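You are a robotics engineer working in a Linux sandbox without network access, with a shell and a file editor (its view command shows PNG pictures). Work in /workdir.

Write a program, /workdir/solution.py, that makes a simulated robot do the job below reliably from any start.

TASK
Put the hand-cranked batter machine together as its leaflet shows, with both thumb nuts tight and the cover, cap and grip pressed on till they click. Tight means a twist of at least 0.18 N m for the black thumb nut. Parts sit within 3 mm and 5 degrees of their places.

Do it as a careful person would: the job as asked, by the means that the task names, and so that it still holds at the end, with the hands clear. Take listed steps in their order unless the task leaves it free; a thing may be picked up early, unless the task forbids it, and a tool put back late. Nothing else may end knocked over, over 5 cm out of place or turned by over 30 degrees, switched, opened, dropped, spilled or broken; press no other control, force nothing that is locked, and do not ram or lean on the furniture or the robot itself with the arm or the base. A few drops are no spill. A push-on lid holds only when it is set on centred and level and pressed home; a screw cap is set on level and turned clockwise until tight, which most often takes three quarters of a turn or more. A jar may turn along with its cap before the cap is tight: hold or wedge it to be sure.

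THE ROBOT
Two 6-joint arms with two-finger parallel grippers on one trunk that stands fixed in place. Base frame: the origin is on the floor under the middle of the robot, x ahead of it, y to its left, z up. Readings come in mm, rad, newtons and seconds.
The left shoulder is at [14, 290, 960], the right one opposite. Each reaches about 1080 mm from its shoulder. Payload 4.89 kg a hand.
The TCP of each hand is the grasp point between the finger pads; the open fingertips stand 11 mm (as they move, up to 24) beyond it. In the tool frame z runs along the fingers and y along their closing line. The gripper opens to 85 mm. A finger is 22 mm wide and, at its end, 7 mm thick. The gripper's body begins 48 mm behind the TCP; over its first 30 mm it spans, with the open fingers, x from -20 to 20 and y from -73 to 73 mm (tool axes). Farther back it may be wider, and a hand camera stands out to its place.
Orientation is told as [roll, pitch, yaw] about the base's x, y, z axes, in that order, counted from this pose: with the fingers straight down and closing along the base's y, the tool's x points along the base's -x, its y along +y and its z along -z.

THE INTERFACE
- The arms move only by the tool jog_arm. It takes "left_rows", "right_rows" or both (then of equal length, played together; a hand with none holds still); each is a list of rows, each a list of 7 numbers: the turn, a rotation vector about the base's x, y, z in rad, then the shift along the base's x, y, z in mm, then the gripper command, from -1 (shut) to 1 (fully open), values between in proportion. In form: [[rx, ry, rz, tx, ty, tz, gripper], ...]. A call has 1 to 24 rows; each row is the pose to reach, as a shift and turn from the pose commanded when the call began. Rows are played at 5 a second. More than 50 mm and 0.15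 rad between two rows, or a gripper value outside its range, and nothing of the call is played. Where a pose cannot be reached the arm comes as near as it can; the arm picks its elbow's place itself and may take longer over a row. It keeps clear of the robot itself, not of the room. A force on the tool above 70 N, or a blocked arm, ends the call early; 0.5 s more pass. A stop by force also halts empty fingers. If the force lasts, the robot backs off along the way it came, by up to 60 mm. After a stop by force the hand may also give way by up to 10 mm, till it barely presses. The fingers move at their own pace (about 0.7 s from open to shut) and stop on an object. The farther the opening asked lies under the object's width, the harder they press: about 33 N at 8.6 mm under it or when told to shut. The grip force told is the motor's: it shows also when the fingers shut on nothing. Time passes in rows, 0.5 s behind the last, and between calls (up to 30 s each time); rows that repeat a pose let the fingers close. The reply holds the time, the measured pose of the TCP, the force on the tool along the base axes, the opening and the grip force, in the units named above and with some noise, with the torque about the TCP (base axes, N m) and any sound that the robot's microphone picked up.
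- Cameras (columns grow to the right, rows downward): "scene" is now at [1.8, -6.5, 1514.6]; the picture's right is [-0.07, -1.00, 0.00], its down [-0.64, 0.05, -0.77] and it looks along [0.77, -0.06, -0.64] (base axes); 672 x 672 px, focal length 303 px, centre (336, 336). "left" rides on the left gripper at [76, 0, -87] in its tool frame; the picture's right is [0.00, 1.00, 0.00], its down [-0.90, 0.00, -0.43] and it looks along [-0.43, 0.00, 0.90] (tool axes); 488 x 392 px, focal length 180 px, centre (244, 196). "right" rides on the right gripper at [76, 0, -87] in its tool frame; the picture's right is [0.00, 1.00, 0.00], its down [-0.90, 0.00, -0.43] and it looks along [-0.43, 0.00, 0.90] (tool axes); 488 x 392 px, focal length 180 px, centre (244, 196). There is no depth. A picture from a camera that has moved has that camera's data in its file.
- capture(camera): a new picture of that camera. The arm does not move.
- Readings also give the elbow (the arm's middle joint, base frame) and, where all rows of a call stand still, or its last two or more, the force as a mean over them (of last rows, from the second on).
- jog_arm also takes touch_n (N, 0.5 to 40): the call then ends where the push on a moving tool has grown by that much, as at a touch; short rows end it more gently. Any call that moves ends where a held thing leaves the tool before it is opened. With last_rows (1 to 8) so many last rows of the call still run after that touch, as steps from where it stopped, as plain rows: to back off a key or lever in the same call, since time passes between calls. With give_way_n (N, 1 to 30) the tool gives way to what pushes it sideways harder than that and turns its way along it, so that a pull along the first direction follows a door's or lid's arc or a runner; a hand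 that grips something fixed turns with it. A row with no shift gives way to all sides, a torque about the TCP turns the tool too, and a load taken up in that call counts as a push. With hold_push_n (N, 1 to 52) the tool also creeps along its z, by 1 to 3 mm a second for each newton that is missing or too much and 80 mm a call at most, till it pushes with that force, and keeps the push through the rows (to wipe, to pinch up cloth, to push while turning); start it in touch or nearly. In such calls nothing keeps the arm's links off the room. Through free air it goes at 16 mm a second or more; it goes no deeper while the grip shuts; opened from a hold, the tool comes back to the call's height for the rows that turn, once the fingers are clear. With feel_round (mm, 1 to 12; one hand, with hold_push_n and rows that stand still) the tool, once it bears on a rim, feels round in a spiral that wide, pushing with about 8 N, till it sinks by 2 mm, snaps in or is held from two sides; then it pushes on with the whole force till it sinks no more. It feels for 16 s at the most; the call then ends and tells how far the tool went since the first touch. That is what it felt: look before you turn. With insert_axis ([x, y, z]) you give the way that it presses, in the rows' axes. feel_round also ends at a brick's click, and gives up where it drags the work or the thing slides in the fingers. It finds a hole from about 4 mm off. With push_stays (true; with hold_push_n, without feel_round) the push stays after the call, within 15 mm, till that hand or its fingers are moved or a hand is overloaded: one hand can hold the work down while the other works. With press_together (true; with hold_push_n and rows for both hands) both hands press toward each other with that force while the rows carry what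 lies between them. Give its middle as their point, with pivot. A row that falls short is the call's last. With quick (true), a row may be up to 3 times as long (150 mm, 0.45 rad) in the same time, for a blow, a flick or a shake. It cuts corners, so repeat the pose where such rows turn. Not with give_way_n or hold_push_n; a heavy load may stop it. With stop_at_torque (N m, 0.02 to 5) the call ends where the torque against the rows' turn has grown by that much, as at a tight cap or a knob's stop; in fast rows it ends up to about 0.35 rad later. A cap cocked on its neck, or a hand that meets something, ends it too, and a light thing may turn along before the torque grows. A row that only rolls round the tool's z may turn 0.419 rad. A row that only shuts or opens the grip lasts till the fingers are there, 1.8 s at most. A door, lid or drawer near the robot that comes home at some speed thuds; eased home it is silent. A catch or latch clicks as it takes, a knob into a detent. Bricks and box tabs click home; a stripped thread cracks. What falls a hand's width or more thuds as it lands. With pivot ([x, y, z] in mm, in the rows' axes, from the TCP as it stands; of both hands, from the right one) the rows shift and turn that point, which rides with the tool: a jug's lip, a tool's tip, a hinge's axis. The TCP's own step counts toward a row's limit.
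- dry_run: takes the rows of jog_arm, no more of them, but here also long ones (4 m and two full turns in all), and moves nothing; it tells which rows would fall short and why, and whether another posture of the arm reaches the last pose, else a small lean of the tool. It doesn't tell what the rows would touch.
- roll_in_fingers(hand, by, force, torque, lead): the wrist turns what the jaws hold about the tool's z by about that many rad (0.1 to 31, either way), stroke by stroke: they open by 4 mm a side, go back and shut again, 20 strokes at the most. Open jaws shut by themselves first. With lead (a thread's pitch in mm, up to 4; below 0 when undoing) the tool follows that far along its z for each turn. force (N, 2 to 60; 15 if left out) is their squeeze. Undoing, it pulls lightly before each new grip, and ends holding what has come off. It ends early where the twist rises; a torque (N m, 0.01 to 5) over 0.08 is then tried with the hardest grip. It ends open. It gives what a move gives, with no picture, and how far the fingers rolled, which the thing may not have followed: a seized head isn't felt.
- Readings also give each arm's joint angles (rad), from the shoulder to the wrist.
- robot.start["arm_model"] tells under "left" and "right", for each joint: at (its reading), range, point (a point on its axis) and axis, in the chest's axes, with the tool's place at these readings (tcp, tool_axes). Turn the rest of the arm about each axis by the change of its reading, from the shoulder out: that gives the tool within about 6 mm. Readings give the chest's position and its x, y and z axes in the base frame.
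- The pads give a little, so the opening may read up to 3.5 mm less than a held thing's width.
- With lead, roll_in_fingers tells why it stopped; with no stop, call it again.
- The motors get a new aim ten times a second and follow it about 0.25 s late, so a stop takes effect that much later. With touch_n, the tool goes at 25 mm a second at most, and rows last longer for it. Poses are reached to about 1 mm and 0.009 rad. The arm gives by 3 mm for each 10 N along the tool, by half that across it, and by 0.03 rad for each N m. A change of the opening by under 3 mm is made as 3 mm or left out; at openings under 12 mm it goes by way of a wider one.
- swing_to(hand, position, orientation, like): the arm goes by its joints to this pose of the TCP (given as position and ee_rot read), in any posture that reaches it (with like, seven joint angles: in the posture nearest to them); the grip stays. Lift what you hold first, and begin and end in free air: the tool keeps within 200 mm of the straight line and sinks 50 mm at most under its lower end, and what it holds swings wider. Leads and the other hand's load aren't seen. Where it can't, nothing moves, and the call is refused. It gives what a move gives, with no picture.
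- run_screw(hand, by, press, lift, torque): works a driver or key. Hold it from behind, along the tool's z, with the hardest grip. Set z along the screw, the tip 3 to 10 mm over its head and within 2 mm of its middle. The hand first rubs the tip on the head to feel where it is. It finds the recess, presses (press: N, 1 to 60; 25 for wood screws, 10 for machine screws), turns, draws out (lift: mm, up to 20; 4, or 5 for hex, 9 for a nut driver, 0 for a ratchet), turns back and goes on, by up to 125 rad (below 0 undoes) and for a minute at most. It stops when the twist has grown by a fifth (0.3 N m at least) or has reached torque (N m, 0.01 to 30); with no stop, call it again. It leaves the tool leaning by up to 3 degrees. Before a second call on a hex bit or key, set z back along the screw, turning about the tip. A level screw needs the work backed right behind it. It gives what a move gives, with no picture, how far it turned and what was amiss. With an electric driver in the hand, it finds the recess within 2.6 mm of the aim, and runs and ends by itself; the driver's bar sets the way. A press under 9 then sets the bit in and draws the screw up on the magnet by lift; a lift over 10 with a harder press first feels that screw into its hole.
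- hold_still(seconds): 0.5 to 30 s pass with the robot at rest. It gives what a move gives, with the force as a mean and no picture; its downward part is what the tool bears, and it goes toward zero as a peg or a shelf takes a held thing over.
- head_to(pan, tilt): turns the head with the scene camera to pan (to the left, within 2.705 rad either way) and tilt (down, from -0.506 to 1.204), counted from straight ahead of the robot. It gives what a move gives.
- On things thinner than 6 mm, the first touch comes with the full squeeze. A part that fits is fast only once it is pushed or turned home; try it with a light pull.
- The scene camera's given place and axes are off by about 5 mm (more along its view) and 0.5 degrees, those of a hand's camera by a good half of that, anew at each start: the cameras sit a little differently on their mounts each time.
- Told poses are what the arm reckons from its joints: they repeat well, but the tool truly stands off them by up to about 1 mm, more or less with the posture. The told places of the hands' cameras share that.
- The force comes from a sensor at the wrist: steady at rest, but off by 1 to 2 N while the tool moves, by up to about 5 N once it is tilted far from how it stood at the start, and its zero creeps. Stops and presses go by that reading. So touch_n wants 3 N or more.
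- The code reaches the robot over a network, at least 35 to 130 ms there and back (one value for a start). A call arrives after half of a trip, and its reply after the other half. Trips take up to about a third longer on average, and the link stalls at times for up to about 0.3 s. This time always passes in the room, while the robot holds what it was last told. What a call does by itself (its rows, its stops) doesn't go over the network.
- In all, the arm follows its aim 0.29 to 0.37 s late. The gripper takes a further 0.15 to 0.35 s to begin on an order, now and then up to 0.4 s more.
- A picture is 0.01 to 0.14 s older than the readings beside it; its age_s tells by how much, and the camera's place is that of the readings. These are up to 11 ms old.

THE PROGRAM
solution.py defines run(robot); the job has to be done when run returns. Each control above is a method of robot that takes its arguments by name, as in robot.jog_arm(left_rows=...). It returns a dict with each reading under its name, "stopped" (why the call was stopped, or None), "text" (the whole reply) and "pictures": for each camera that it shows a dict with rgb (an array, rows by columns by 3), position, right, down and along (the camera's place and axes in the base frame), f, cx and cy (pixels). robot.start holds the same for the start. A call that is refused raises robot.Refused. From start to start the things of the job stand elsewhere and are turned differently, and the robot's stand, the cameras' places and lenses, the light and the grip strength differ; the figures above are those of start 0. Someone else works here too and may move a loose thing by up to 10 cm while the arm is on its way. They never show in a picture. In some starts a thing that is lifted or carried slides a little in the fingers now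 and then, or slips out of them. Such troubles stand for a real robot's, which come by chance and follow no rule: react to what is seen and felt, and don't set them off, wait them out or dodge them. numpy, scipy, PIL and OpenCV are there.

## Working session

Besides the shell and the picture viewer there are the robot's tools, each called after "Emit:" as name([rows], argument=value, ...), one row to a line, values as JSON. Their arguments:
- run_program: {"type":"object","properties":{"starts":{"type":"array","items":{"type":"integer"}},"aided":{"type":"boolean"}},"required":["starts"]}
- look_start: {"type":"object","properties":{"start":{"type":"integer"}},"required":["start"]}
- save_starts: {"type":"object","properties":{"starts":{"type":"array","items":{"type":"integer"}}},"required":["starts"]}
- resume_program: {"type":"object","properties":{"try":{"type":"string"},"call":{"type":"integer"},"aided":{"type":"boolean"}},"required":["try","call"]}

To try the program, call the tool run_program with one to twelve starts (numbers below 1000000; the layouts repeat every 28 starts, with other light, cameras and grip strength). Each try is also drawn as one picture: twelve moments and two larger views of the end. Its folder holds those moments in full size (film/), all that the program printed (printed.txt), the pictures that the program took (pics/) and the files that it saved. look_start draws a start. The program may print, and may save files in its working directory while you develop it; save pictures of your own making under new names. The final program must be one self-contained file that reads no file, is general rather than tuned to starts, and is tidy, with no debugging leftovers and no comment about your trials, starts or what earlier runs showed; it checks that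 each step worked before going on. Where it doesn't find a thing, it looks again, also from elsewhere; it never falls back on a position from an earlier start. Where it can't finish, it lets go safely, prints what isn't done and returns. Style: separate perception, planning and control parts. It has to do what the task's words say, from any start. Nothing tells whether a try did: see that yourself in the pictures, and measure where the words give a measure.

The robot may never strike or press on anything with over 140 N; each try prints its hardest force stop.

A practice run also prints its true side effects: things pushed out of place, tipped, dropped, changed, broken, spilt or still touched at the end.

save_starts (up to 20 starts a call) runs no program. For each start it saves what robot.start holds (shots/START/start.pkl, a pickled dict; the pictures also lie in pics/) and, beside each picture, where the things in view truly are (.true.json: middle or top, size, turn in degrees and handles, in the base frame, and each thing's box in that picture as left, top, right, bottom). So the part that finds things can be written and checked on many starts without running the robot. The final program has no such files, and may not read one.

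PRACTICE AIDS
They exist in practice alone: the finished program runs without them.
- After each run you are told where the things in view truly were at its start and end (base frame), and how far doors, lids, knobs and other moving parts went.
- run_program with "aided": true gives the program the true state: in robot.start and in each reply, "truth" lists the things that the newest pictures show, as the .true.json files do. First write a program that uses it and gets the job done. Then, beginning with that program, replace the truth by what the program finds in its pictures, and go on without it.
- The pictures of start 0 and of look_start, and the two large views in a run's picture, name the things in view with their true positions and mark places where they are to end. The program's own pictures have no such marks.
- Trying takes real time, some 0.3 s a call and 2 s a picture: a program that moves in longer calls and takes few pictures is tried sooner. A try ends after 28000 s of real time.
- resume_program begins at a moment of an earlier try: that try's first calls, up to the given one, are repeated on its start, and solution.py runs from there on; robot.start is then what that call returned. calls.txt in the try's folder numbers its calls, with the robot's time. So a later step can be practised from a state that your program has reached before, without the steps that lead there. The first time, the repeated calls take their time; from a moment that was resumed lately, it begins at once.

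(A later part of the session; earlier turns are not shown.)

```bash
cd /workdir && wc -l src/*.py w/*.py w/*.sh && cat src/a_geometry.py
```

```text
   235 src/a_geometry.py
   308 src/b_vision.py
   253 src/c_finding.py
   246 src/d_planning.py
   115 src/e_control.py
   251 src/f_job.py
    14 w/build.py
    48 w/dev.py
    25 w/e1.py
    15 w/e2.py
    14 w/e3.py
    35 w/e4.py
    15 w/e5.py
    24 w/e6.py
    20 w/e7.py
     6 w/e8.py
    11 w/ed.py
    51 w/exlib.py
    37 w/lib0.py
    64 w/logwrap.py
    10 w/sheet.py
    23 w/show.py
    74 w/sil.py
    35 w/sil2.py
    22 w/t1.py
    22 w/t10.py
    30 w/t11.py
    14 w/t12.py
    14 w/t13.py
    14 w/t2.py
    10 w/t3.py
     8 w/t4.py
    16 w/t5.py
     5 w/t6.py
    11 w/t7.py
    20 w/t8.py
    13 w/t9.py
    45 w/vt.py
     2 w/ex.sh
     2 w/last.sh
     3 w/st.sh
  2180 total
"""Puts the hand-cranked batter machine together as its leaflet shows.

Lengths are in mm, angles in rad and forces in N. A pose is a 4 x 4 matrix in the base frame.
The parts of the file: geometry, perception, planning, control and the job itself.
"""
import functools
import itertools
from typing import NamedTuple

import cv2
import numpy as np
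from scipy import ndimage
from scipy.spatial.transform import Rotation

# ======================================================================================
# Geometry: poses, and the shapes of the parts and of the hand
# ======================================================================================

DEG = np.pi / 180
UP = np.array([0.0, 0.0, 1.0])


def pose(x=0.0, y=0.0, z=0.0, yaw=0.0):
    c, s = np.cos(yaw), np.sin(yaw)
    return np.array([[c, -s, 0, x], [s, c, 0, y], [0, 0, 1, z], [0, 0, 0, 1.0]])


def motion(shift=(0, 0, 0), turn=(0, 0, 0)):
    result = np.eye(4)
    result[:3, :3] = Rotation.from_rotvec(turn).as_matrix()
    result[:3, 3] = shift
    return result


def inverse(frame):
    return np.linalg.inv(frame)


def carry(frame, points):
    return np.asarray(points, float) @ frame[:3, :3].T + frame[:3, 3]


def raised(frame, height):
    return pose(z=height) @ frame


def at_height(frame, height):
    return raised(frame, height - frame[2, 3])


def turn_between(start, end):
    return Rotation.from_matrix(end[:3, :3] @ start[:3, :3].T).as_rotvec()


def angle_between(start, end):
    return float(np.linalg.norm(turn_between(start, end)))


def between(start, end, share):
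    frame = motion(turn=share * turn_between(start, end)) @ start
    frame[:3, 3] = start[:3, 3] + share * (end - start)[:3, 3]
    return frame


def distance(first, second):
    return float(np.linalg.norm(first[:3, 3] - second[:3, 3]))


def yaw_of(frame):
    return float(np.arctan2(frame[1, 0], frame[0, 0]))


def tilt_of(frame):
    return float(np.arccos(np.clip(frame[2, 2], -1, 1)))


def wrap(angle, period=2 * np.pi):
    return (angle + period / 2) % period - period / 2


def unit(vectors):
    return vectors / (np.linalg.norm(vectors, axis=-1, keepdims=True) + 1e-12)


def arc(radius, x=0.0, y=0.0, first=0.0, last=352.5, count=48):
    angles = np.linspace(first, last, count) * DEG
    return np.c_[x + radius * np.cos(angles), y + radius * np.sin(angles)]


def mirrored(quarter):
    """A whole outline from its first quadrant."""
    half = np.r_[quarter, quarter[::-1] * [-1, 1]]
    return np.r_[half, -half]


def oblong(length, width, corner=0.0, x=0.0):
    return mirrored(arc(corner, length / 2 - corner, width / 2 - corner, 0, 90, 4)) + [x, 0]


def cog(teeth, flank):
    """A gear's outline, with a tooth on the x axis; the flank lists (radius, half thickness)."""
    tooth = [(r, -np.arcsin(h / r)) for r, h in flank] + [(r, np.arcsin(h / r)) for r, h in flank[::-1]]
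    return np.array([[r * np.cos(a + 2 * np.pi * k / teeth), r * np.sin(a + 2 * np.pi * k / teeth)]
                     for k in range(teeth) for r, a in tooth])


def prism(colour, low, high, *outlines, step=0.5):
    """Slices (height, colour, is a top face, outlines) of a solid with upright walls."""
    heights = np.linspace(low, high, int(np.ceil((high - low) / step)) + 1)
    return [(z, colour, z == heights[-1], outlines) for z in heights]


def turned(colour, profile, x=0.0, step=0.5, flat_top=True, section=arc):
    """Slices of a solid whose profile lists (height, radius)."""
    heights, radii = np.array(profile, float).T
    levels = np.linspace(heights[0], heights[-1], int(np.ceil((heights[-1] - heights[0]) / step)) + 1)
    return [(z, colour, flat_top and z == levels[-1], (section(np.interp(z, heights, radii)) + [x, 0],))
            for z in levels]


def square(half):
    return oblong(2 * half, 2 * half)


def both_sides(solid, x):
    return solid(x) + solid(-x)


TABLE = 740.0
WORK_AREA = np.array([[540.0, -580.0], [1120.0, 460.0]])
POST_X, SLOT_X, CRANK_LENGTH = 104.0, 40.5, 54.0
BASE_TOP, SHOULDER, STUD_TOP = 16.0, 124.0, 146.0
PLATE, COLLAR, HEAD_TOP, BLADE, HOLDER_TOP = 10.0, 3.0, 23.0, 92.0, 104.0
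HUB_TOP, CRANK_TOP, REST_TOP, LEAFLET_LEAN = 29.3, 9.0, 12.0, 30 * DEG

KEYHOLE = mirrored(np.r_[arc(7.25, 0, 0, 0, 56.5, 8), [[4, 22]]])
BRIDGE_OUTLINE = mirrored(np.r_[arc(16, POST_X, 0, 0, 90, 7), [[64.8, 16]], arc(22, 43, 15, 30, 90, 3)])
COVER_OUTLINE = mirrored(np.r_[arc(21, SLOT_X, 0, 0, 90, 12), arc(34.3, 0, 0, 37.8, 90, 12)])
CRANK_OUTLINE = np.r_[arc(12, 0, 0, 38.7, 321.3, 36), arc(9, CRANK_LENGTH, 0, -123.6, 123.6, 28)]

# Each shape stands on z = 0, but for the beater, which hangs from the underside of its collar.
SHAPES = {
    "stand": prism("green", 0, BASE_TOP, oblong(244, 132, 30))
    + prism("steel", BASE_TOP, 21, arc(51.3), arc(47.3))
    + both_sides(lambda x: turned("steel", [(BASE_TOP, 12), (19, 8)], x)
                 + turned("mirror", [(19.5, 8), (SHOULDER - 1, 8)], x, step=1.5, flat_top=False)
                 + turned("steel", [(SHOULDER - 0.5, 8), (SHOULDER, 8)], x)
                 + turned("steel", [(SHOULDER, 4), (STUD_TOP - 1.5, 4), (STUD_TOP, 3)], x), POST_X),
    "bowl": turned("cream", [(0, 45), (6, 45), (20, 65), (40, 75), (65, 80), (88, 81)], step=2, flat_top=False)
    + prism("red", 89.5, 91.5, arc(83, count=120, last=357), arc(79.5, count=120, last=357))[:-1],
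    "bridge": prism("green", 0, PLATE, BRIDGE_OUTLINE, KEYHOLE + [SLOT_X, 0], KEYHOLE - [SLOT_X, 0],
                    arc(4.5, POST_X), arc(4.5, -POST_X))
    + turned("steel", [(PLATE, 4), (19.5, 4), (21, 3)]),
    "nut": turned("black", [(0, 13.1), (14, 13.1), (16, 10.6), (17, 5)], flat_top=False),
    "holder": prism("wood", 0, 8, oblong(144, 84), step=1)
    + both_sides(lambda x: prism("wood", 8, 94, oblong(8, 60, x=x), step=1), 61)
    + prism("wood", 94, HOLDER_TOP, oblong(128, 64, 6), KEYHOLE + [SLOT_X, 0], KEYHOLE - [SLOT_X, 0]),
    "beater": prism("mirror", -BLADE, -32, oblong(4, 40), step=2)
    + turned("mirror", [(-32, 4), (-0.5, 4)], step=2, flat_top=False)
    + turned("steel", [(0.1, 11), (COLLAR, 11)])
    + turned("steel", [(COLLAR, 5), (HEAD_TOP - 1.5, 5), (HEAD_TOP, 4)], section=square),
    "small gear": prism("gold", 0, 12, cog(9, [(9.6, 1.8), (13, 1.7), (16, 0.5)]), square(5.3)),
    "large gear": prism("red", 0, 12, cog(18, [(23.2, 1.9), (26.5, 1.7), (29.5, 0.6)]))
    + turned("red", [(12, 9), (HUB_TOP, 9)])
    + turned("steel", [(HUB_TOP, 5), (37, 5), (38.5, 4)], section=square)
    + turned("steel", [(38.5, 3.5), (47.5, 3.5), (49, 2.5)]),
    "cover": prism("clear", 0, 27.5, COVER_OUTLINE, arc(10)),
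    "crank": prism("steel", 0, CRANK_TOP, CRANK_OUTLINE, square(5.3))
    + turned("steel", [(CRANK_TOP, 4), (28.5, 4), (30, 3)], CRANK_LENGTH),
    "cap": turned("red", [(0, 9.1), (10, 9.1), (13, 6.8), (14, 3)], flat_top=False),
    "grip": turned("brown", [(0, 9), (4, 9), (8, 8.5), (18, 12), (25, 13), (31, 11.5), (35, 7), (36, 3)],
                   flat_top=False),
    "rest": prism("wood", 0, REST_TOP, oblong(100, 12), oblong(12, 84, x=56), oblong(12, 84, x=-56), step=1),
    "leaflet": [(z, "table", False, (oblong(420, 8) + [0, 4 + z * np.tan(LEAFLET_LEAN)],)) for z in range(0, 266, 5)],
}
CORNERS = {kind: np.concatenate([np.c_[line, np.full(len(line), z)] for z, _, _, lines in slices for line in lines])
           for kind, slices in SHAPES.items()}
ROUND = ("bowl", "nut", "cap", "grip")


def like_poses(kind, frame):
    """The poses that are as good as this one: for a round part, any turn about its axis."""
    return [frame @ pose(yaw=turn * DEG) for turn in range(0, 360, 15 if kind in ROUND else 360)]


class Part:
    """A thing with its pose, and the thing that it rides on, if that is not the table."""

    def __init__(self, kind, frame, base=None):
        self.kind, self.pose, self.base = kind, frame, base

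    def at(self, frame):
        return Part(self.kind, frame)

    def corners(self):
        return carry(self.pose, CORNERS[self.kind])


FINGERS_DOWN = np.diag([-1.0, 1.0, -1.0, 1.0])


def tool_pose(x, y, z, yaw=0.0, lean=0.0):
    """Fingers down; a lean about the closing line swings them away from the camera's side."""
    return pose(x, y, z, yaw) @ motion(turn=(0, -lean, 0)) @ FINGERS_DOWN


def finger_shift(width):
    """How far a finger stands (along the tool's y and z) from where it is when wide open."""
    across = width / 2 - 42.5
    return np.array([across, np.sqrt(57.1 ** 2 - (37.6 + across) ** 2) - 43.0])


def fingertip(width):
    return 11.3 + finger_shift(width)[1]


def hand_links(width):
    """The gripper as convex plates: (half extent along the tool's x, corners in its y and z)."""
    shift = finger_shift(width)
    swing = np.arctan2(43.0 + shift[1], 37.6 + shift[0]) - np.arctan2(43.0, 37.6)
    knee = [30.6, -83.2] + pose(yaw=swing)[:2, :2] @ [31.5, -3.8]

    def link(radius, *joints):
        return np.concatenate([arc(radius, *joint, 0, 315, 8) for joint in joints])

    inner, outer = shift + [50.3, -33.7], shift + [68.2, -39.7]
    finger = [(11.0, shift + [[42.5, -26.5], [50, -26.5], [50, 11.3], [42.5, 11.3]]),
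              (7.5, shift + [[50, -34], [56, -34], [56, -2], [50, 2]]),
              (7.5, link(6.5, inner, outer)),
              (19.5, link(6.5, inner, (12.7, -76.7))),
              (13.5, link(6.5, outer, knee))]
    palm = (20.0, np.array([[-16, -48], [16, -48], [38, -62], [38, -80], [-38, -80], [-38, -62.0]]))
    return [palm] + [(half, corners * [side, 1]) for half, corners in finger for side in (1, -1)]
```

```bash
cd /workdir && cat src/b_vision.py
```

```text
# ======================================================================================
# Perception: pictures, the hand cameras' mounts, and shapes fitted to the edges seen
# ======================================================================================

# Each surface's redness and yellowness, as shares of the table's brightness.
TINTS = {"table": (0, 0), "steel": (0, 0), "mirror": (0, 0), "black": (0, 0), "green": (-0.29, 0),
         "red": (0.6, 0.3), "gold": (0.15, 0.42), "wood": (0.3, 0.38), "brown": (0.29, 0.29),
         "cream": (0.05, 0.17), "clear": (-0.06, -0.09)}

# Each colour's brightness, with redness and yellowness as shares of it; and how far these may stray.
HUES = {"green": ((0.58, -0.45, -0.1), (0.5, 0.25, 0.3)), "red": ((0.45, 1.1, 0.6), (0.5, 0.55, 0.4)),
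        "gold": ((0.6, 0.26, 0.7), (0.6, 0.2, 0.27)), "wood": ((0.6, 0.3, 0.44), (0.5, 0.15, 0.2)),
        "brown": ((0.45, 0.47, 0.46), (0.45, 0.2, 0.2)), "black": ((0.2, 0, 0), (0.28, 0.25, 0.25)),
        "clear": ((0.88, -0.07, -0.1), (0.6, 0.08, 0.08)), "cream": ((0.7, 0.07, 0.2), (0.6, 0.14, 0.14)),
        "steel": ((0.85, 0, -0.02), (0.9, 0.12, 0.12))}

NOMINAL_MOUNT = motion((76.2, 0, -86.2), (0, -25.49 * DEG, 0)) @ pose(yaw=90 * DEG)

# Straight edges in the outline of one half of the open gripper: both ends, in the tool frame.
GRIPPER_EDGES = np.array([
    [11.94, -72.01, -54.07, 11.94, -73.69, -40.79], [7.28, -65.75, -32.58, 7.28, -60.81, -30.78],
    [7.14, -55.73, -21.45, 7.14, -55.65, -3.65], [10.73, -49.18, 1.59, 10.73, -49.15, 7.57],
    [11.02, -48.00, 8.02, 11.02, -42.56, 7.72], [7.36, -42.50, 11.30, -4.66, -42.50, 11.31],
    [-10.64, -42.50, 7.39, -10.67, -42.50, -23.98], [16.75, -30.78, -46.82, 16.75, -21.06, -58.17],
    [10.74, -14.79, -48.14, 10.73, -8.21, -48.14], [11.57, -7.14, -48.77, 8.46, -0.84, -48.77],
    [22.69, -36.43, -57.86, 22.69, -27.84, -67.28], [-12.14, -58.65, -56.70, -12.14, -60.56, -40.72],
]).reshape(-1, 2, 3)


def sample(image, pixels):
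    """The image's values at an array of (column, row) places, of shape (a, b, 2)."""
    return cv2.remap(image, pixels.astype(np.float32), None, cv2.INTER_LINEAR, borderMode=cv2.BORDER_REPLICATE)


class View:
    """A picture with its camera's pose, as channels of brightness, redness and yellowness."""

    def __init__(self, picture, mount=None, width=None):
        self.f = picture["f"]
        self.centre = np.array([picture["cx"], picture["cy"]]) - 0.5
        self.camera = np.eye(4)
        self.camera[:3] = np.c_[picture["right"], picture["down"], picture["along"], picture["position"]]
        rgb = np.asarray(picture["rgb"], np.float32)
        self.free = np.ones(rgb.shape[:2], np.uint8)
        if mount is not None:
            self.tool = self.camera @ inverse(NOMINAL_MOUNT)
            self.camera = self.tool @ mount
            self.mask_gripper(width)
        self.free = cv2.erode(self.free, np.ones((5, 5), np.uint8), borderValue=0)
        self.rgb = rgb / self.white(rgb)
        mix = np.float32([[1 / 3, 1, 0.5], [1 / 3, -1, 0.5], [1 / 3, 0, -1]])
        self.channels = self.rgb @ mix
        self.slopes = [ndimage.gaussian_filter(self.channels, (0.8, 0.8, 0), order=order)
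                       for order in ((0, 1, 0), (1, 0, 0))]

    def mask_gripper(self, width):
        for half, corners in hand_links(width):
            points = [(x, *corner) for corner in corners for x in (half, -half)]
            pixels = np.round(self.project(carry(self.tool, points))).astype(np.int32)
            cv2.fillConvexPoly(self.free, cv2.convexHull(pixels), 0)

    def mask_part(self, part):
        for z, _, _, outlines in SHAPES[part.kind]:
            for line in outlines:
                pixels = self.project(carry(part.pose, np.c_[line, np.full(len(line), z)]))
                cv2.drawContours(self.free, [np.round(pixels).astype(np.int32)], 0, 0, cv2.FILLED)

    def white(self, rgb):
        """The colour of the grey table top: the usual one among the brighter pixels that fall on it."""
        rows, cols = np.multiply(np.nonzero(self.free[::4, ::4]), 4)
        places = self.on_plane(np.c_[cols, rows], TABLE)[:, :2]
        on_table = np.all((places > WORK_AREA[0] + 50) & (places < WORK_AREA[1] - 50), axis=1)
        pixels = cv2.blur(rgb, (5, 5))[rows, cols][on_table | (on_table.sum() < 200)] + 1
        return np.median(pixels[pixels.min(1) >= np.percentile(pixels.min(1), 50)], axis=0)

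    def likeness(self, colour, pixels):
        """How much the picture has this colour at these places, from 0 to 1."""
        hue = sample(self.channels, pixels)
        hue[..., 1:] /= np.maximum(hue[..., :1], 0.15)
        usual, stray = HUES[colour]
        return np.clip(1.5 - (((hue - usual) / stray) ** 2).sum(-1), 0, 1)

    def project(self, points):
        local = (points - self.camera[:3, 3]) @ self.camera[:3, :3]
        return local[..., :2] / np.maximum(local[..., 2:], 5.0) * self.f + self.centre

    def rays(self, pixels):
        flat = (np.asarray(pixels, float) - self.centre) / self.f
        return np.concatenate([flat, np.ones_like(flat[..., :1])], -1) @ self.camera[:3, :3].T

    def on_plane(self, pixels, height, frame=np.eye(4)):
        """Where these pixels' rays reach a height of the frame, in that frame."""
        eye = carry(inverse(frame), self.camera[:3, 3])
        rays = self.rays(pixels) @ frame[:3, :3]
        return eye + rays * ((height - eye[2]) / np.minimum(rays[..., 2], -1e-3))[..., None]

    def shows(self, pixels):
        limit = np.array(self.free.shape[::-1]) - 1
        index = np.clip(np.round(pixels), 0, limit).astype(int)
        return self.free[index[..., 1], index[..., 0]] > 0


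def peaks(profiles, offsets, pull=0.0):
    """The place and height of the best peak in each row; pull favours those near the middle."""
    inner = profiles[:, 1:-1]
    is_peak = (inner >= profiles[:, :-2]) & (inner > profiles[:, 2:]) & (inner > 0)
    best = np.argmax(is_peak * inner / (1 + pull * offsets[1:-1] ** 2), axis=1)
    rows = np.arange(len(best))
    before, top, after = (profiles[rows, best + k] for k in range(3))
    fraction = np.clip(0.5 * (before - after) / np.minimum(before - 2 * top + after, -1e-9), -1, 1)
    return offsets[best + 1] + fraction * (offsets[1] - offsets[0]), top * is_peak[rows, best]


def robust_solve(misses, weights, spread, softness, start):
    """The parameters, each held near zero by its spread, that make the misses (pixels) least."""
    scaled = start / spread
    for _ in range(6):
        now = misses(scaled * spread)
        slopes = np.array([misses((scaled + 1e-3 * e) * spread) - now for e in np.eye(len(spread))]) / 1e-3
        trust = weights / (1 + (now / softness) ** 2)
        scaled = scaled - np.linalg.solve((slopes * trust) @ slopes.T + np.eye(len(spread)),
                                          slopes @ (trust * now) + scaled)
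    return scaled * spread


def find_mount(picture):
    """The camera's true pose in the tool frame, from the open gripper's outline; and its support."""
    view = View(picture)
    view.camera = NOMINAL_MOUNT
    bright = np.asarray(picture["rgb"], np.float32).max(2)
    edges = np.r_[GRIPPER_EDGES, GRIPPER_EDGES[:, ::-1] * [1, -1, 1]]
    along = np.repeat(edges[:, 1] - edges[:, 0], 10, axis=0)
    points = np.repeat(edges[:, 0], 10, axis=0) + along * np.tile(np.linspace(0.05, 0.95, 10), len(edges))[:, None]
    tangents = unit(view.project(points + 0.01 * along) - view.project(points))
    normals = tangents[:, ::-1] * [1, -1]

    shifts = np.array(list(itertools.product(np.arange(-12, 12.1, 1.5), repeat=3)))
    pixels = view.project(points - shifts[:, None])
    contrast = sample(bright, pixels + 3 * normals) - sample(bright, pixels - 3 * normals)
    error = np.r_[shifts[np.argmax(np.clip(contrast, 0, 60).sum(1))], np.zeros(4)]

    def outline(values):
        view.camera = motion(NOMINAL_MOUNT[:3, 3] + values[:3], values[3:6])
        view.camera[:3, :3] = view.camera[:3, :3] @ NOMINAL_MOUNT[:3, :3]
        return view.project(points) + values[6] * normals

    def misses(values):
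        return ((outline(values) - seen) * normals).sum(1)

    for reach in (5, 3, 3):
        offsets = np.arange(-reach, reach + 0.1, 0.25)
        lines = outline(error)[:, None] + normals[:, None] * offsets[:, None]
        profiles = sum(sample(bright, lines + k * tangents[:, None]) for k in (-0.7, 0, 0.7)) / 3
        found, strength = peaks(ndimage.gaussian_filter1d(profiles, 2.8, axis=1, order=1), offsets)
        seen = outline(error) + normals * found[:, None]
        error = robust_solve(misses, 10 * np.clip(strength / 5, 0, 1), np.array([5, 5, 5, 0.005, 0.005, 0.005, 0.3]),
                             reach / 12, error)
    support = np.mean((np.abs(misses(error)) < 0.4) & (strength > 1))
    return view.camera, support


class Edges:
    """The edges that a part would show in a view, with the other parts before and behind it."""

    FINE = 3

    def __init__(self, view, part, others=(), most=700):
        self.view = view
        self.points, self.normals = np.zeros((0, 3)), np.zeros((0, 2))
        self.contrast, self.colours = np.zeros((0, 3)), np.zeros(0, str)
        own = view.project(part.corners())
        corner = np.maximum(np.floor(own.min(0)) - 4, 0)
        far_corner = np.minimum(np.ceil(own.max(0)) + 4, view.free.shape[::-1])
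        size = (far_corner - corner).astype(int) * self.FINE
        if size.min() > 8 * self.FINE:
            spans = [(other, view.project(other.corners()[::5])) for other in others]
            slices = self.stack(part, [other for other, span in spans
                                       if np.all(span.max(0) > corner) and np.all(span.min(0) < far_corner)])
            order = np.zeros(size[::-1], np.uint16)
            for number, piece in enumerate(slices, 1):
                cv2.fillPoly(order, [np.round((line - corner) * self.FINE * 16).astype(np.int32) for line in piece[5]],
                             number, shift=4)
            self.trace(order, corner, slices, part, most)

    def stack(self, part, others):
        """All slices from the bottom up, in which order they hide each other from above."""
        slices = []
        for owner, each in enumerate([part, *others]):
            for z, colour, is_top, outlines in SHAPES[each.kind]:
                if colour != "clear" or owner == 0:
                    origin = each.pose[:3, 3] + z * each.pose[:3, 2]
                    lines = [self.view.project(origin + line @ each.pose[:3, :2].T) for line in outlines]
                    slices.append((origin[2], owner, z, colour, is_top, lines))
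        return sorted(slices, key=lambda piece: piece[0])

    def trace(self, order, corner, slices, part, most):
        names = list(TINTS)
        owner = np.array([-1] + [s[1] for s in slices])
        height = np.array([0.0] + [s[2] for s in slices])
        colour = np.array([0] + [names.index(s[3]) for s in slices])
        face = (2 * colour + [False, *(s[4] for s in slices)] + 32 * (owner == 0)).astype(np.uint8)
        faces, rim = face[order], 3 * self.FINE
        inside = np.zeros(order.shape, bool)
        inside[rim:-rim, rim:-rim] = True
        over = np.zeros(order.shape, bool)
        for axis, way in itertools.product((0, 1), (1, -1)):
            over |= (np.roll(faces, way, axis) != faces) & (np.roll(order, way, axis) < order)
        rows, cols = np.nonzero(over & inside & (faces >= 32))
        visible = np.nonzero(self.view.shows(np.c_[cols, rows] / self.FINE + corner))[0]
        chosen = np.random.default_rng(0).permutation(visible)[:min(most, len(visible) // 2)]
        rows, cols = rows[chosen], cols[chosen]

        disc = np.array([p for p in itertools.product(range(-3, 4), repeat=2) if np.hypot(*p) < 3.3])
        alike = faces[rows[:, None] + disc[:, 1], cols[:, None] + disc[:, 0]] == faces[rows, cols][:, None]
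        normals = unit(-(alike @ disc.astype(float)))

        def beside(pixels):
            step = np.round(normals * pixels * self.FINE).astype(int)
            return order[rows + step[:, 1], cols + step[:, 0]]

        front, back, farther, within = order[rows, cols], beside(0.7), beside(2), beside(-2)
        tints = np.array([(-1.0 * (name == "black"), *TINTS[name]) for name in names])
        contrast = tints[colour[back]] - tints[colour[front]]
        tinted = np.linalg.norm(contrast, axis=1) > 0.15
        alone = (face[farther] == face[back]) & (face[within] == face[front])
        outer = (owner[back] != 0) & (owner[farther] != 0)
        mirror = names.index("mirror")
        keep = ((alone | outer | tinted & (colour[farther] == colour[back])) & (face[back] != face[front])
                & (colour[front] != mirror) & (colour[back] != mirror))
        pixels = np.c_[cols, rows][keep] / self.FINE + corner
        self.points = self.view.on_plane(pixels, height[front[keep]], part.pose)
        self.normals = normals[keep]
        self.contrast = (unit(contrast) * tinted[:, None])[keep]
        self.colours = np.array(names)[colour[front[keep]]]

    def strength(self, pixels):
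        """How much the picture has the expected edge at these places: a row for each edge point."""
        slope = sum(sample(self.view.slopes[k], pixels) * self.normals[:, k, None, None] for k in (0, 1))
        expected = (slope * self.contrast[:, None]).sum(2)
        any_kind = np.linalg.norm(slope * [0.7, 1, 1], axis=2)
        return np.where(self.contrast.any(1)[:, None], expected, any_kind) * self.view.shows(pixels)

    def pixels(self, frame):
        return self.view.project(carry(frame, self.points))

    def match(self, frame, reach):
        """Finds the picture's edge next to each edge point."""
        offsets = np.arange(-reach - 0.5, reach + 0.6, 0.5)
        start = self.pixels(frame)
        found, strength = peaks(self.strength(start[:, None] + self.normals[:, None] * offsets[:, None]),
                                offsets, pull=2 / reach ** 2)
        self.seen = start + self.normals * found[:, None]
        self.weights = np.clip((strength - 0.008) / 0.04, 0, 1)

    def misses(self, frame):
        return ((self.pixels(frame) - self.seen) * self.normals).sum(1)

    def colouring(self, frame):
        """How well the picture has the part's colours inside its edges; bare metal and glass take any."""
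        inside = self.pixels(frame)[:, None] - self.normals[:, None] * np.array([1.0, 2.0, 3.5])[:, None]
        shares = [self.view.likeness(colour, inside[self.colours == colour]).max(1)
                  for colour in set(self.colours) - {"steel", "clear"}]
        return float(np.concatenate(shares).mean()) if shares else 1.0


def search(view, part, others, reach, yaws=(0.0,), axes=(0, 1)):
    """The best pose within reach along two of the part's axes, and among these turns; and its score."""
    step = distance(view.camera, part.pose) / view.f
    steps = np.arange(-np.ceil(reach / step), np.ceil(reach / step) + 1) * step
    shifts = np.array(list(itertools.product(steps, repeat=2))) @ part.pose[:3, list(axes)].T
    best = (part.pose, 0.0)
    for yaw in yaws:
        frame = part.pose @ pose(yaw=yaw)
        edges = Edges(view, part.at(frame), others, most=300)
        if len(edges.points) >= 15:
            strength = edges.strength(view.project(carry(frame, edges.points)[:, None] + shifts))
            scores = np.tanh(strength / 0.06).mean(0)
            if scores.max() > best[1]:
                best = (motion(shifts[np.argmax(scores)]) @ frame, float(scores.max()))
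    return best


def refine(views, part, others, spread, pivot=np.eye(4), reaches=(3, 2, 1.5)):
    """Fits the pose to the edges; the spread tells how free it is along and about the pivot's axes.

    Gives the pose and the share of the edges that the pictures bear out.
    """
    spread = np.r_[np.maximum(spread, 1e-6), 0.15]
    error = np.zeros(7)

    def frame(values):
        return part.pose @ pivot @ motion(values[:3], values[3:6]) @ inverse(pivot)

    def misses(values):
        return np.concatenate([edges.misses(frame(values)) for edges in sets]) + values[6]

    for reach in reaches:
        sets = [Edges(view, part.at(frame(error)), others) for view in views]
        sets = [edges for edges in sets if len(edges.points) >= 15]
        if not sets:
            return part.pose, 0.0
        for edges in sets:
            edges.match(frame(error), reach)
        weights = np.concatenate([edges.weights for edges in sets])
        error = robust_solve(misses, weights, spread, reach / 3, error)
    return frame(error), float(np.mean((np.abs(misses(error)) < 0.8) & (weights > 0.15)))
```

```bash
cd /workdir && cat src/c_finding.py
```

```text
# ======================================================================================
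# Perception: finding the things on the table and keeping track of them
# ======================================================================================

# What each thing is spotted by: the height and colour of its widest face, and that face's period.
FACES = {"stand": (BASE_TOP, "green", 180), "bowl": (91, "cream", 0), "bridge": (PLATE, "green", 180),
         "holder": (HOLDER_TOP, "wood", 180), "large gear": (12, "red", 20), "small gear": (12, "gold", 40),
         "nut": (9, "black", 0), "grip": (22, "brown", 0), "cap": (7, "red", 0), "cover": (27, "clear", 180),
         "crank": (CRANK_TOP, "steel", 360)}
GEAR_DISCS = {"small gear": 13.0, "large gear": 27.0}
FOUND, SEEN = 0.15, 0.3

# Red (1) and green (-1) spots of the leaflet's print: across the sheet, and up it.
LEAFLET_SPOTS = np.array([
    [-66, 18, 1], [-164, 22, 1], [150, 48, 1], [50, 76, 1], [-10, 88, 1], [50, 134, 1], [152, 146, 1], [-64, 48, 1],
    [-194, 24, -1], [70, 26, -1], [186, 34, -1], [116, 36, -1], [20, 38, -1], [116, 62, -1], [186, 62, -1],
    [-136, 110, -1], [-36, 110, -1], [166, 110, -1], [46, 112, -1], [-174, 118, -1]])


def ground_grid(cell, height):
    x, y = np.meshgrid(*(np.arange(low, high, cell) for low, high in WORK_AREA.T))
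    return np.stack([x, y, np.full_like(x, height)], -1)


def along_outline(outline, step):
    """Points at even steps round a closed outline."""
    closed = np.r_[outline, outline[:1]]
    lengths = np.r_[0, np.cumsum(np.linalg.norm(np.diff(closed, axis=0), axis=1))]
    stations = np.linspace(0, lengths[-1], max(4, int(lengths[-1] / step)), endpoint=False)
    return np.stack([np.interp(stations, lengths, column) for column in closed.T], -1)


def complex_slope(image):
    return (ndimage.gaussian_filter(image, (0.8, 0.8, 0), order=(0, 1, 0))
            + 1j * ndimage.gaussian_filter(image, (0.8, 0.8, 0), order=(1, 0, 0)))


def face_pattern(outlines, half):
    """Kernels for a face, given in cells: its area against its surround, and its edges' directions."""
    area = np.zeros((2 * half + 1, 2 * half + 1), np.float32)
    cv2.fillPoly(area, [np.round(outlines[0] + half).astype(np.int32)], 1)
    surround = cv2.dilate(area, np.ones((7, 7))) - cv2.dilate(area, np.ones((3, 3)))
    edges = np.zeros(area.shape, np.complex64)
    for outline in outlines:
        points = along_outline(outline, 0.5)
        tangents = unit(np.roll(points, -1, 0) - np.roll(points, 1, 0)) @ [1, 1j]
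        cols, rows = np.round(points + half).astype(int).T
        np.add.at(edges, (rows, cols), -tangents ** 2)
    edges /= np.abs(edges).sum()
    return area / area.sum() - surround / surround.sum(), edges.real, edges.imag


def spot(view, kind, foot, count=3):
    """The likeliest upright poses of a part anywhere in the view, each with a score up to 1."""
    height, colour, period = FACES[kind]
    outlines = min(SHAPES[kind], key=lambda piece: abs(piece[0] - height) - 0.1 * piece[2])[3]
    if kind in GEAR_DISCS:
        outlines, period = [arc(GEAR_DISCS[kind])], 0
    middle = (outlines[0].max(0) + outlines[0].min(0)) / 2
    radius = np.linalg.norm(outlines[0] - middle, axis=1).max()
    cell = 3.0 if radius > 50 else 2.0
    grid = ground_grid(cell, foot + height)
    pixels = view.project(grid)
    shown = view.shows(pixels)
    slope = complex_slope(sample(view.channels, pixels))
    edges = (slope ** 2).sum(2) / ((np.abs(slope) ** 2).sum(2) + 0.025 ** 2) * shown
    likeness = view.likeness(colour, pixels) * shown
    layers = (0 * likeness, 2 * edges.real * likeness, 2 * edges.imag * likeness) if colour == "steel" \
        else (likeness, edges.real, edges.imag)
    yaws = -np.arange(0, max(period * DEG, 1e-6), 3 * cell / radius)
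    scores = np.array([sum(cv2.filter2D(layer.astype(np.float32), -1, kernel, borderType=cv2.BORDER_CONSTANT)
                           for layer, kernel in zip(layers, face_pattern(
                               [(line - middle) @ pose(yaw=yaw)[:2, :2].T / cell for line in outlines],
                               int(radius / cell) + 5))) for yaw in yaws]) / 2
    best = scores.max(0)
    rows, cols = np.nonzero((best == ndimage.maximum_filter(best, 2 * int(radius / cell) + 1)) & (best > 0.25))
    places = sorted(zip(best[rows, cols], rows, cols), reverse=True)[:count]
    return [(pose(*grid[row, col, :2], foot, yaws[scores[:, row, col].argmax()]) @ pose(*-middle), float(score))
            for score, row, col in places]


def upright(kind, height=0.0):
    """The spread of a fit that keeps a part upright."""
    return 5, 5, height, 0, 0, 0 if kind in (*ROUND, "beater") else 0.1


def locate(view, part, others, reach=5.0, yaws=(0.0,), spread=None):
    """A part's pose near where it is thought to be, and how sure the picture makes that (0 to 1)."""
    frame, _ = search(view, part, others, reach, yaws)
    frame, support = refine([view], part.at(frame), others, spread or upright(part.kind))
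    edges = Edges(view, part.at(frame), others, most=200)
    return frame, support * min(1.0, 2 * edges.colouring(frame))


def tooth_turns(kind):
    """The turns to try on a part whose teeth may stand anyhow."""
    return np.linspace(-0.5, 0.5, 6, endpoint=False) * FACES[kind][2] * DEG if kind in GEAR_DISCS else (0.0,)


def align_square(view, gear):
    """Of the poses that leave a gear's teeth as they are, the one that also fits its square."""
    x, y = np.meshgrid(*[np.arange(-10, 10.1, 0.5)] * 2)
    height = HUB_TOP + 5 if gear.kind == "large gear" else FACES[gear.kind][0]
    patch = sample(view.channels, view.project(carry(gear.pose, np.stack([x, y, 0 * x + height], -1))))
    slope = complex_slope(patch)[np.hypot(x, y) < 7.5]
    angle = np.angle((slope ** 4 / (np.abs(slope) ** 3 + 1e-12)).sum()) / 4
    turns = np.arange(-4, 5) * FACES[gear.kind][2] * DEG
    note("square", round(angle / DEG, 1))
    frame = gear.pose @ pose(yaw=turns[np.argmin(np.abs(wrap(turns - angle, np.pi / 2)))])
    return frame @ pose(yaw=np.pi) if gear.kind == "large gear" and yaw_of(frame) > 0 else frame


def locate_gripped(view, part, others):
    """A part's pose once the fingers have shut on it, which squares flat sides up with the pads."""
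    yaws = (0, np.pi / 2) if part.kind == "large gear" else tooth_turns(part.kind)
    frame, quality = locate(view, part, others, 4.0, yaws)
    note("gripped", part.kind, fmt(frame), "q %.2f" % quality, "nominal", fmt(part.pose))
    return align_square(view, part.at(frame)) if part.kind == "small gear" else frame


def locate_carried(view, part, others, width):
    """A held part's pose: the one that it had, unless the picture shows that it has slid or tipped."""
    pivot = inverse(part.pose) @ view.tool @ pose(z=fingertip(width) - 6)
    droops = (0, 0.08, -0.08) if part.kind == "bowl" else (0,)
    spread = (4, 1, 4, 0.1, 0.1, 0.02) if part.kind == "bowl" else (4, 0.3, 4, 0.005, 0.1, 0.005)
    starts = [part.pose @ pivot @ motion(turn=(droop, swing, 0)) @ inverse(pivot)
              for droop in droops for swing in (0, 0.1, -0.1)]
    frame, support = max((refine([view], part.at(start), others, spread, pivot, reaches=(8, 5, 3, 2, 1.5))
                          for start in starts), key=lambda fit: fit[1] - angle_between(fit[0], part.pose))
    edges = Edges(view, part, others)
    edges.seen = edges.pixels(frame)
    change = np.sqrt(np.mean(edges.misses(part.pose) ** 2))
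    kept = refine([view], part, others, np.zeros(6), reaches=(1.5,))[1]
    note("carried", part.kind, fmt(part.pose), "->", fmt(frame), "change %.2f support %.2f kept %.2f" % (change, support, kept))
    return frame if change > 0.9 and support > kept + 0.1 else part.pose


def find_part(views, kind, foot):
    """The pose of a part that stands upright at this height anywhere in the views, or None."""
    finds = [(score * unit(view.camera[:3, 3] - frame[:3, 3])[2], view, frame)
             for view in views for frame, score in spot(view, kind, foot)]
    best = (FOUND, None)
    for score, view, frame in sorted(finds, key=lambda find: -find[0]):
        if score > best[0]:
            frame, quality = locate(view, Part(kind, frame), [], yaws=tooth_turns(kind))
            if score * quality > best[0]:
                best = (score * quality, frame)
    note("found", kind, round(best[0], 2), best[1] is not None and fmt(best[1]))
    return best[1]


def find_leaflet(views):
    """The pose of the middle of the leaflet's lower edge, or None."""
    across, up, sign = LEAFLET_SPOTS.T
    spots = np.c_[across, up * np.sin(LEAFLET_LEAN), up * np.cos(LEAFLET_LEAN)]
    places = ground_grid(6.0, TABLE).reshape(-1, 3)
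    best = (0.3, None)
    for yaw in np.arange(-130, -49, 2) * DEG:
        points = places[:, None] + carry(pose(yaw=yaw), spots)
        total, count = 0.0, 0.0
        for view in views:
            pixels = view.project(points)
            shown = view.shows(pixels)
            total = total + np.clip(sample(view.channels[..., 1], pixels) * sign / 0.08, -1, 1) * shown
            count = count + shown
        agreement = total / np.maximum(count, 1)
        scores = np.minimum(agreement[:, sign > 0].mean(1), agreement[:, sign < 0].mean(1))
        if scores.max() > best[0]:
            best = (scores.max(), pose(*places[scores.argmax()], yaw))
    note("leaflet", best[0])
    return best[1]



class Bench:
    """What is known of the things on the table."""

    def __init__(self):
        self.leaflet = Part("leaflet", None)
        self.parts = [self.leaflet] + [Part(kind, None) for kind in (*FACES, "nut", "small gear")]
        self.machine = self.of_kind("stand")

    def of_kind(self, kind):
        return [part for part in self.parts if part.kind == kind]

    def loose(self, kind):
        return [part for part in self.of_kind(kind) if part not in self.machine]

    def others(self, *left_out):
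        return [part for part in self.parts if part.pose is not None and part not in left_out]

    def landmark(self):
        """The part that tells best where the machine stands."""
        return [part for part in self.machine if part.kind in ("stand", "bridge")][-1]

    def move(self, part, frame):
        """Notes a part's new pose, and those of its riders."""
        for rider in self.parts:
            if rider.base is part:
                self.move(rider, frame @ inverse(part.pose) @ rider.pose)
        part.pose = frame

    def move_machine(self, landmark_pose):
        stand = self.machine[0]
        self.move(stand, landmark_pose @ inverse(self.landmark().pose) @ stand.pose)

    def sight(self, view, part, reach=8.0, yaws=(0.0,), spread=None):
        """Corrects a part's pose from a close view; tells whether it is there."""
        frame, quality = locate(view, part, self.others(part), reach, yaws, spread)
        note("sight", part.kind, fmt(frame), "q %.2f moved %.1f" % (quality, distance(frame, part.pose)))
        if quality > SEEN and part is self.landmark():
            self.move_machine(frame)
        elif quality > SEEN:
            self.move(part, frame)
        return quality > SEEN

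    def survey(self, views):
        """Finds the things anew, the large ones first; gives those that the views don't show."""
        if self.leaflet.pose is None:
            self.leaflet.pose = find_leaflet(views)
        if self.leaflet.pose is None:
            return list(self.parts)
        loose = [part for kind in FACES for part in self.loose(kind)]
        missing, hiding = [], [self.leaflet]
        for part in [self.landmark(), *loose]:
            for view, thing in itertools.product(views, hiding):
                view.mask_part(thing)
            frame = find_part(views, part.kind, self.foot(part))
            if frame is None:
                missing.append(part)
            hiding = self.enter(part, frame) if frame is not None else []
        return missing

    def foot(self, part):
        if part.kind != "bridge":
            return TABLE
        return TABLE + (SHOULDER if part in self.machine else REST_TOP)

    def enter(self, part, frame):
        """Notes a part that was found; gives it together with what belongs to it."""
        if part.pose is None:
            part.pose = frame
            if part.kind == "holder":
                self.parts += [Part("beater", frame @ pose(x, 0, HOLDER_TOP), part) for x in (-SLOT_X, SLOT_X)]
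            if part.kind == "bridge":
                self.parts.append(Part("rest", at_height(frame, TABLE)))
        if part in self.machine:
            self.move_machine(frame)
            return self.machine
        self.move(part, frame)
        return [each for each in self.parts if part in (each, each.base)]
```

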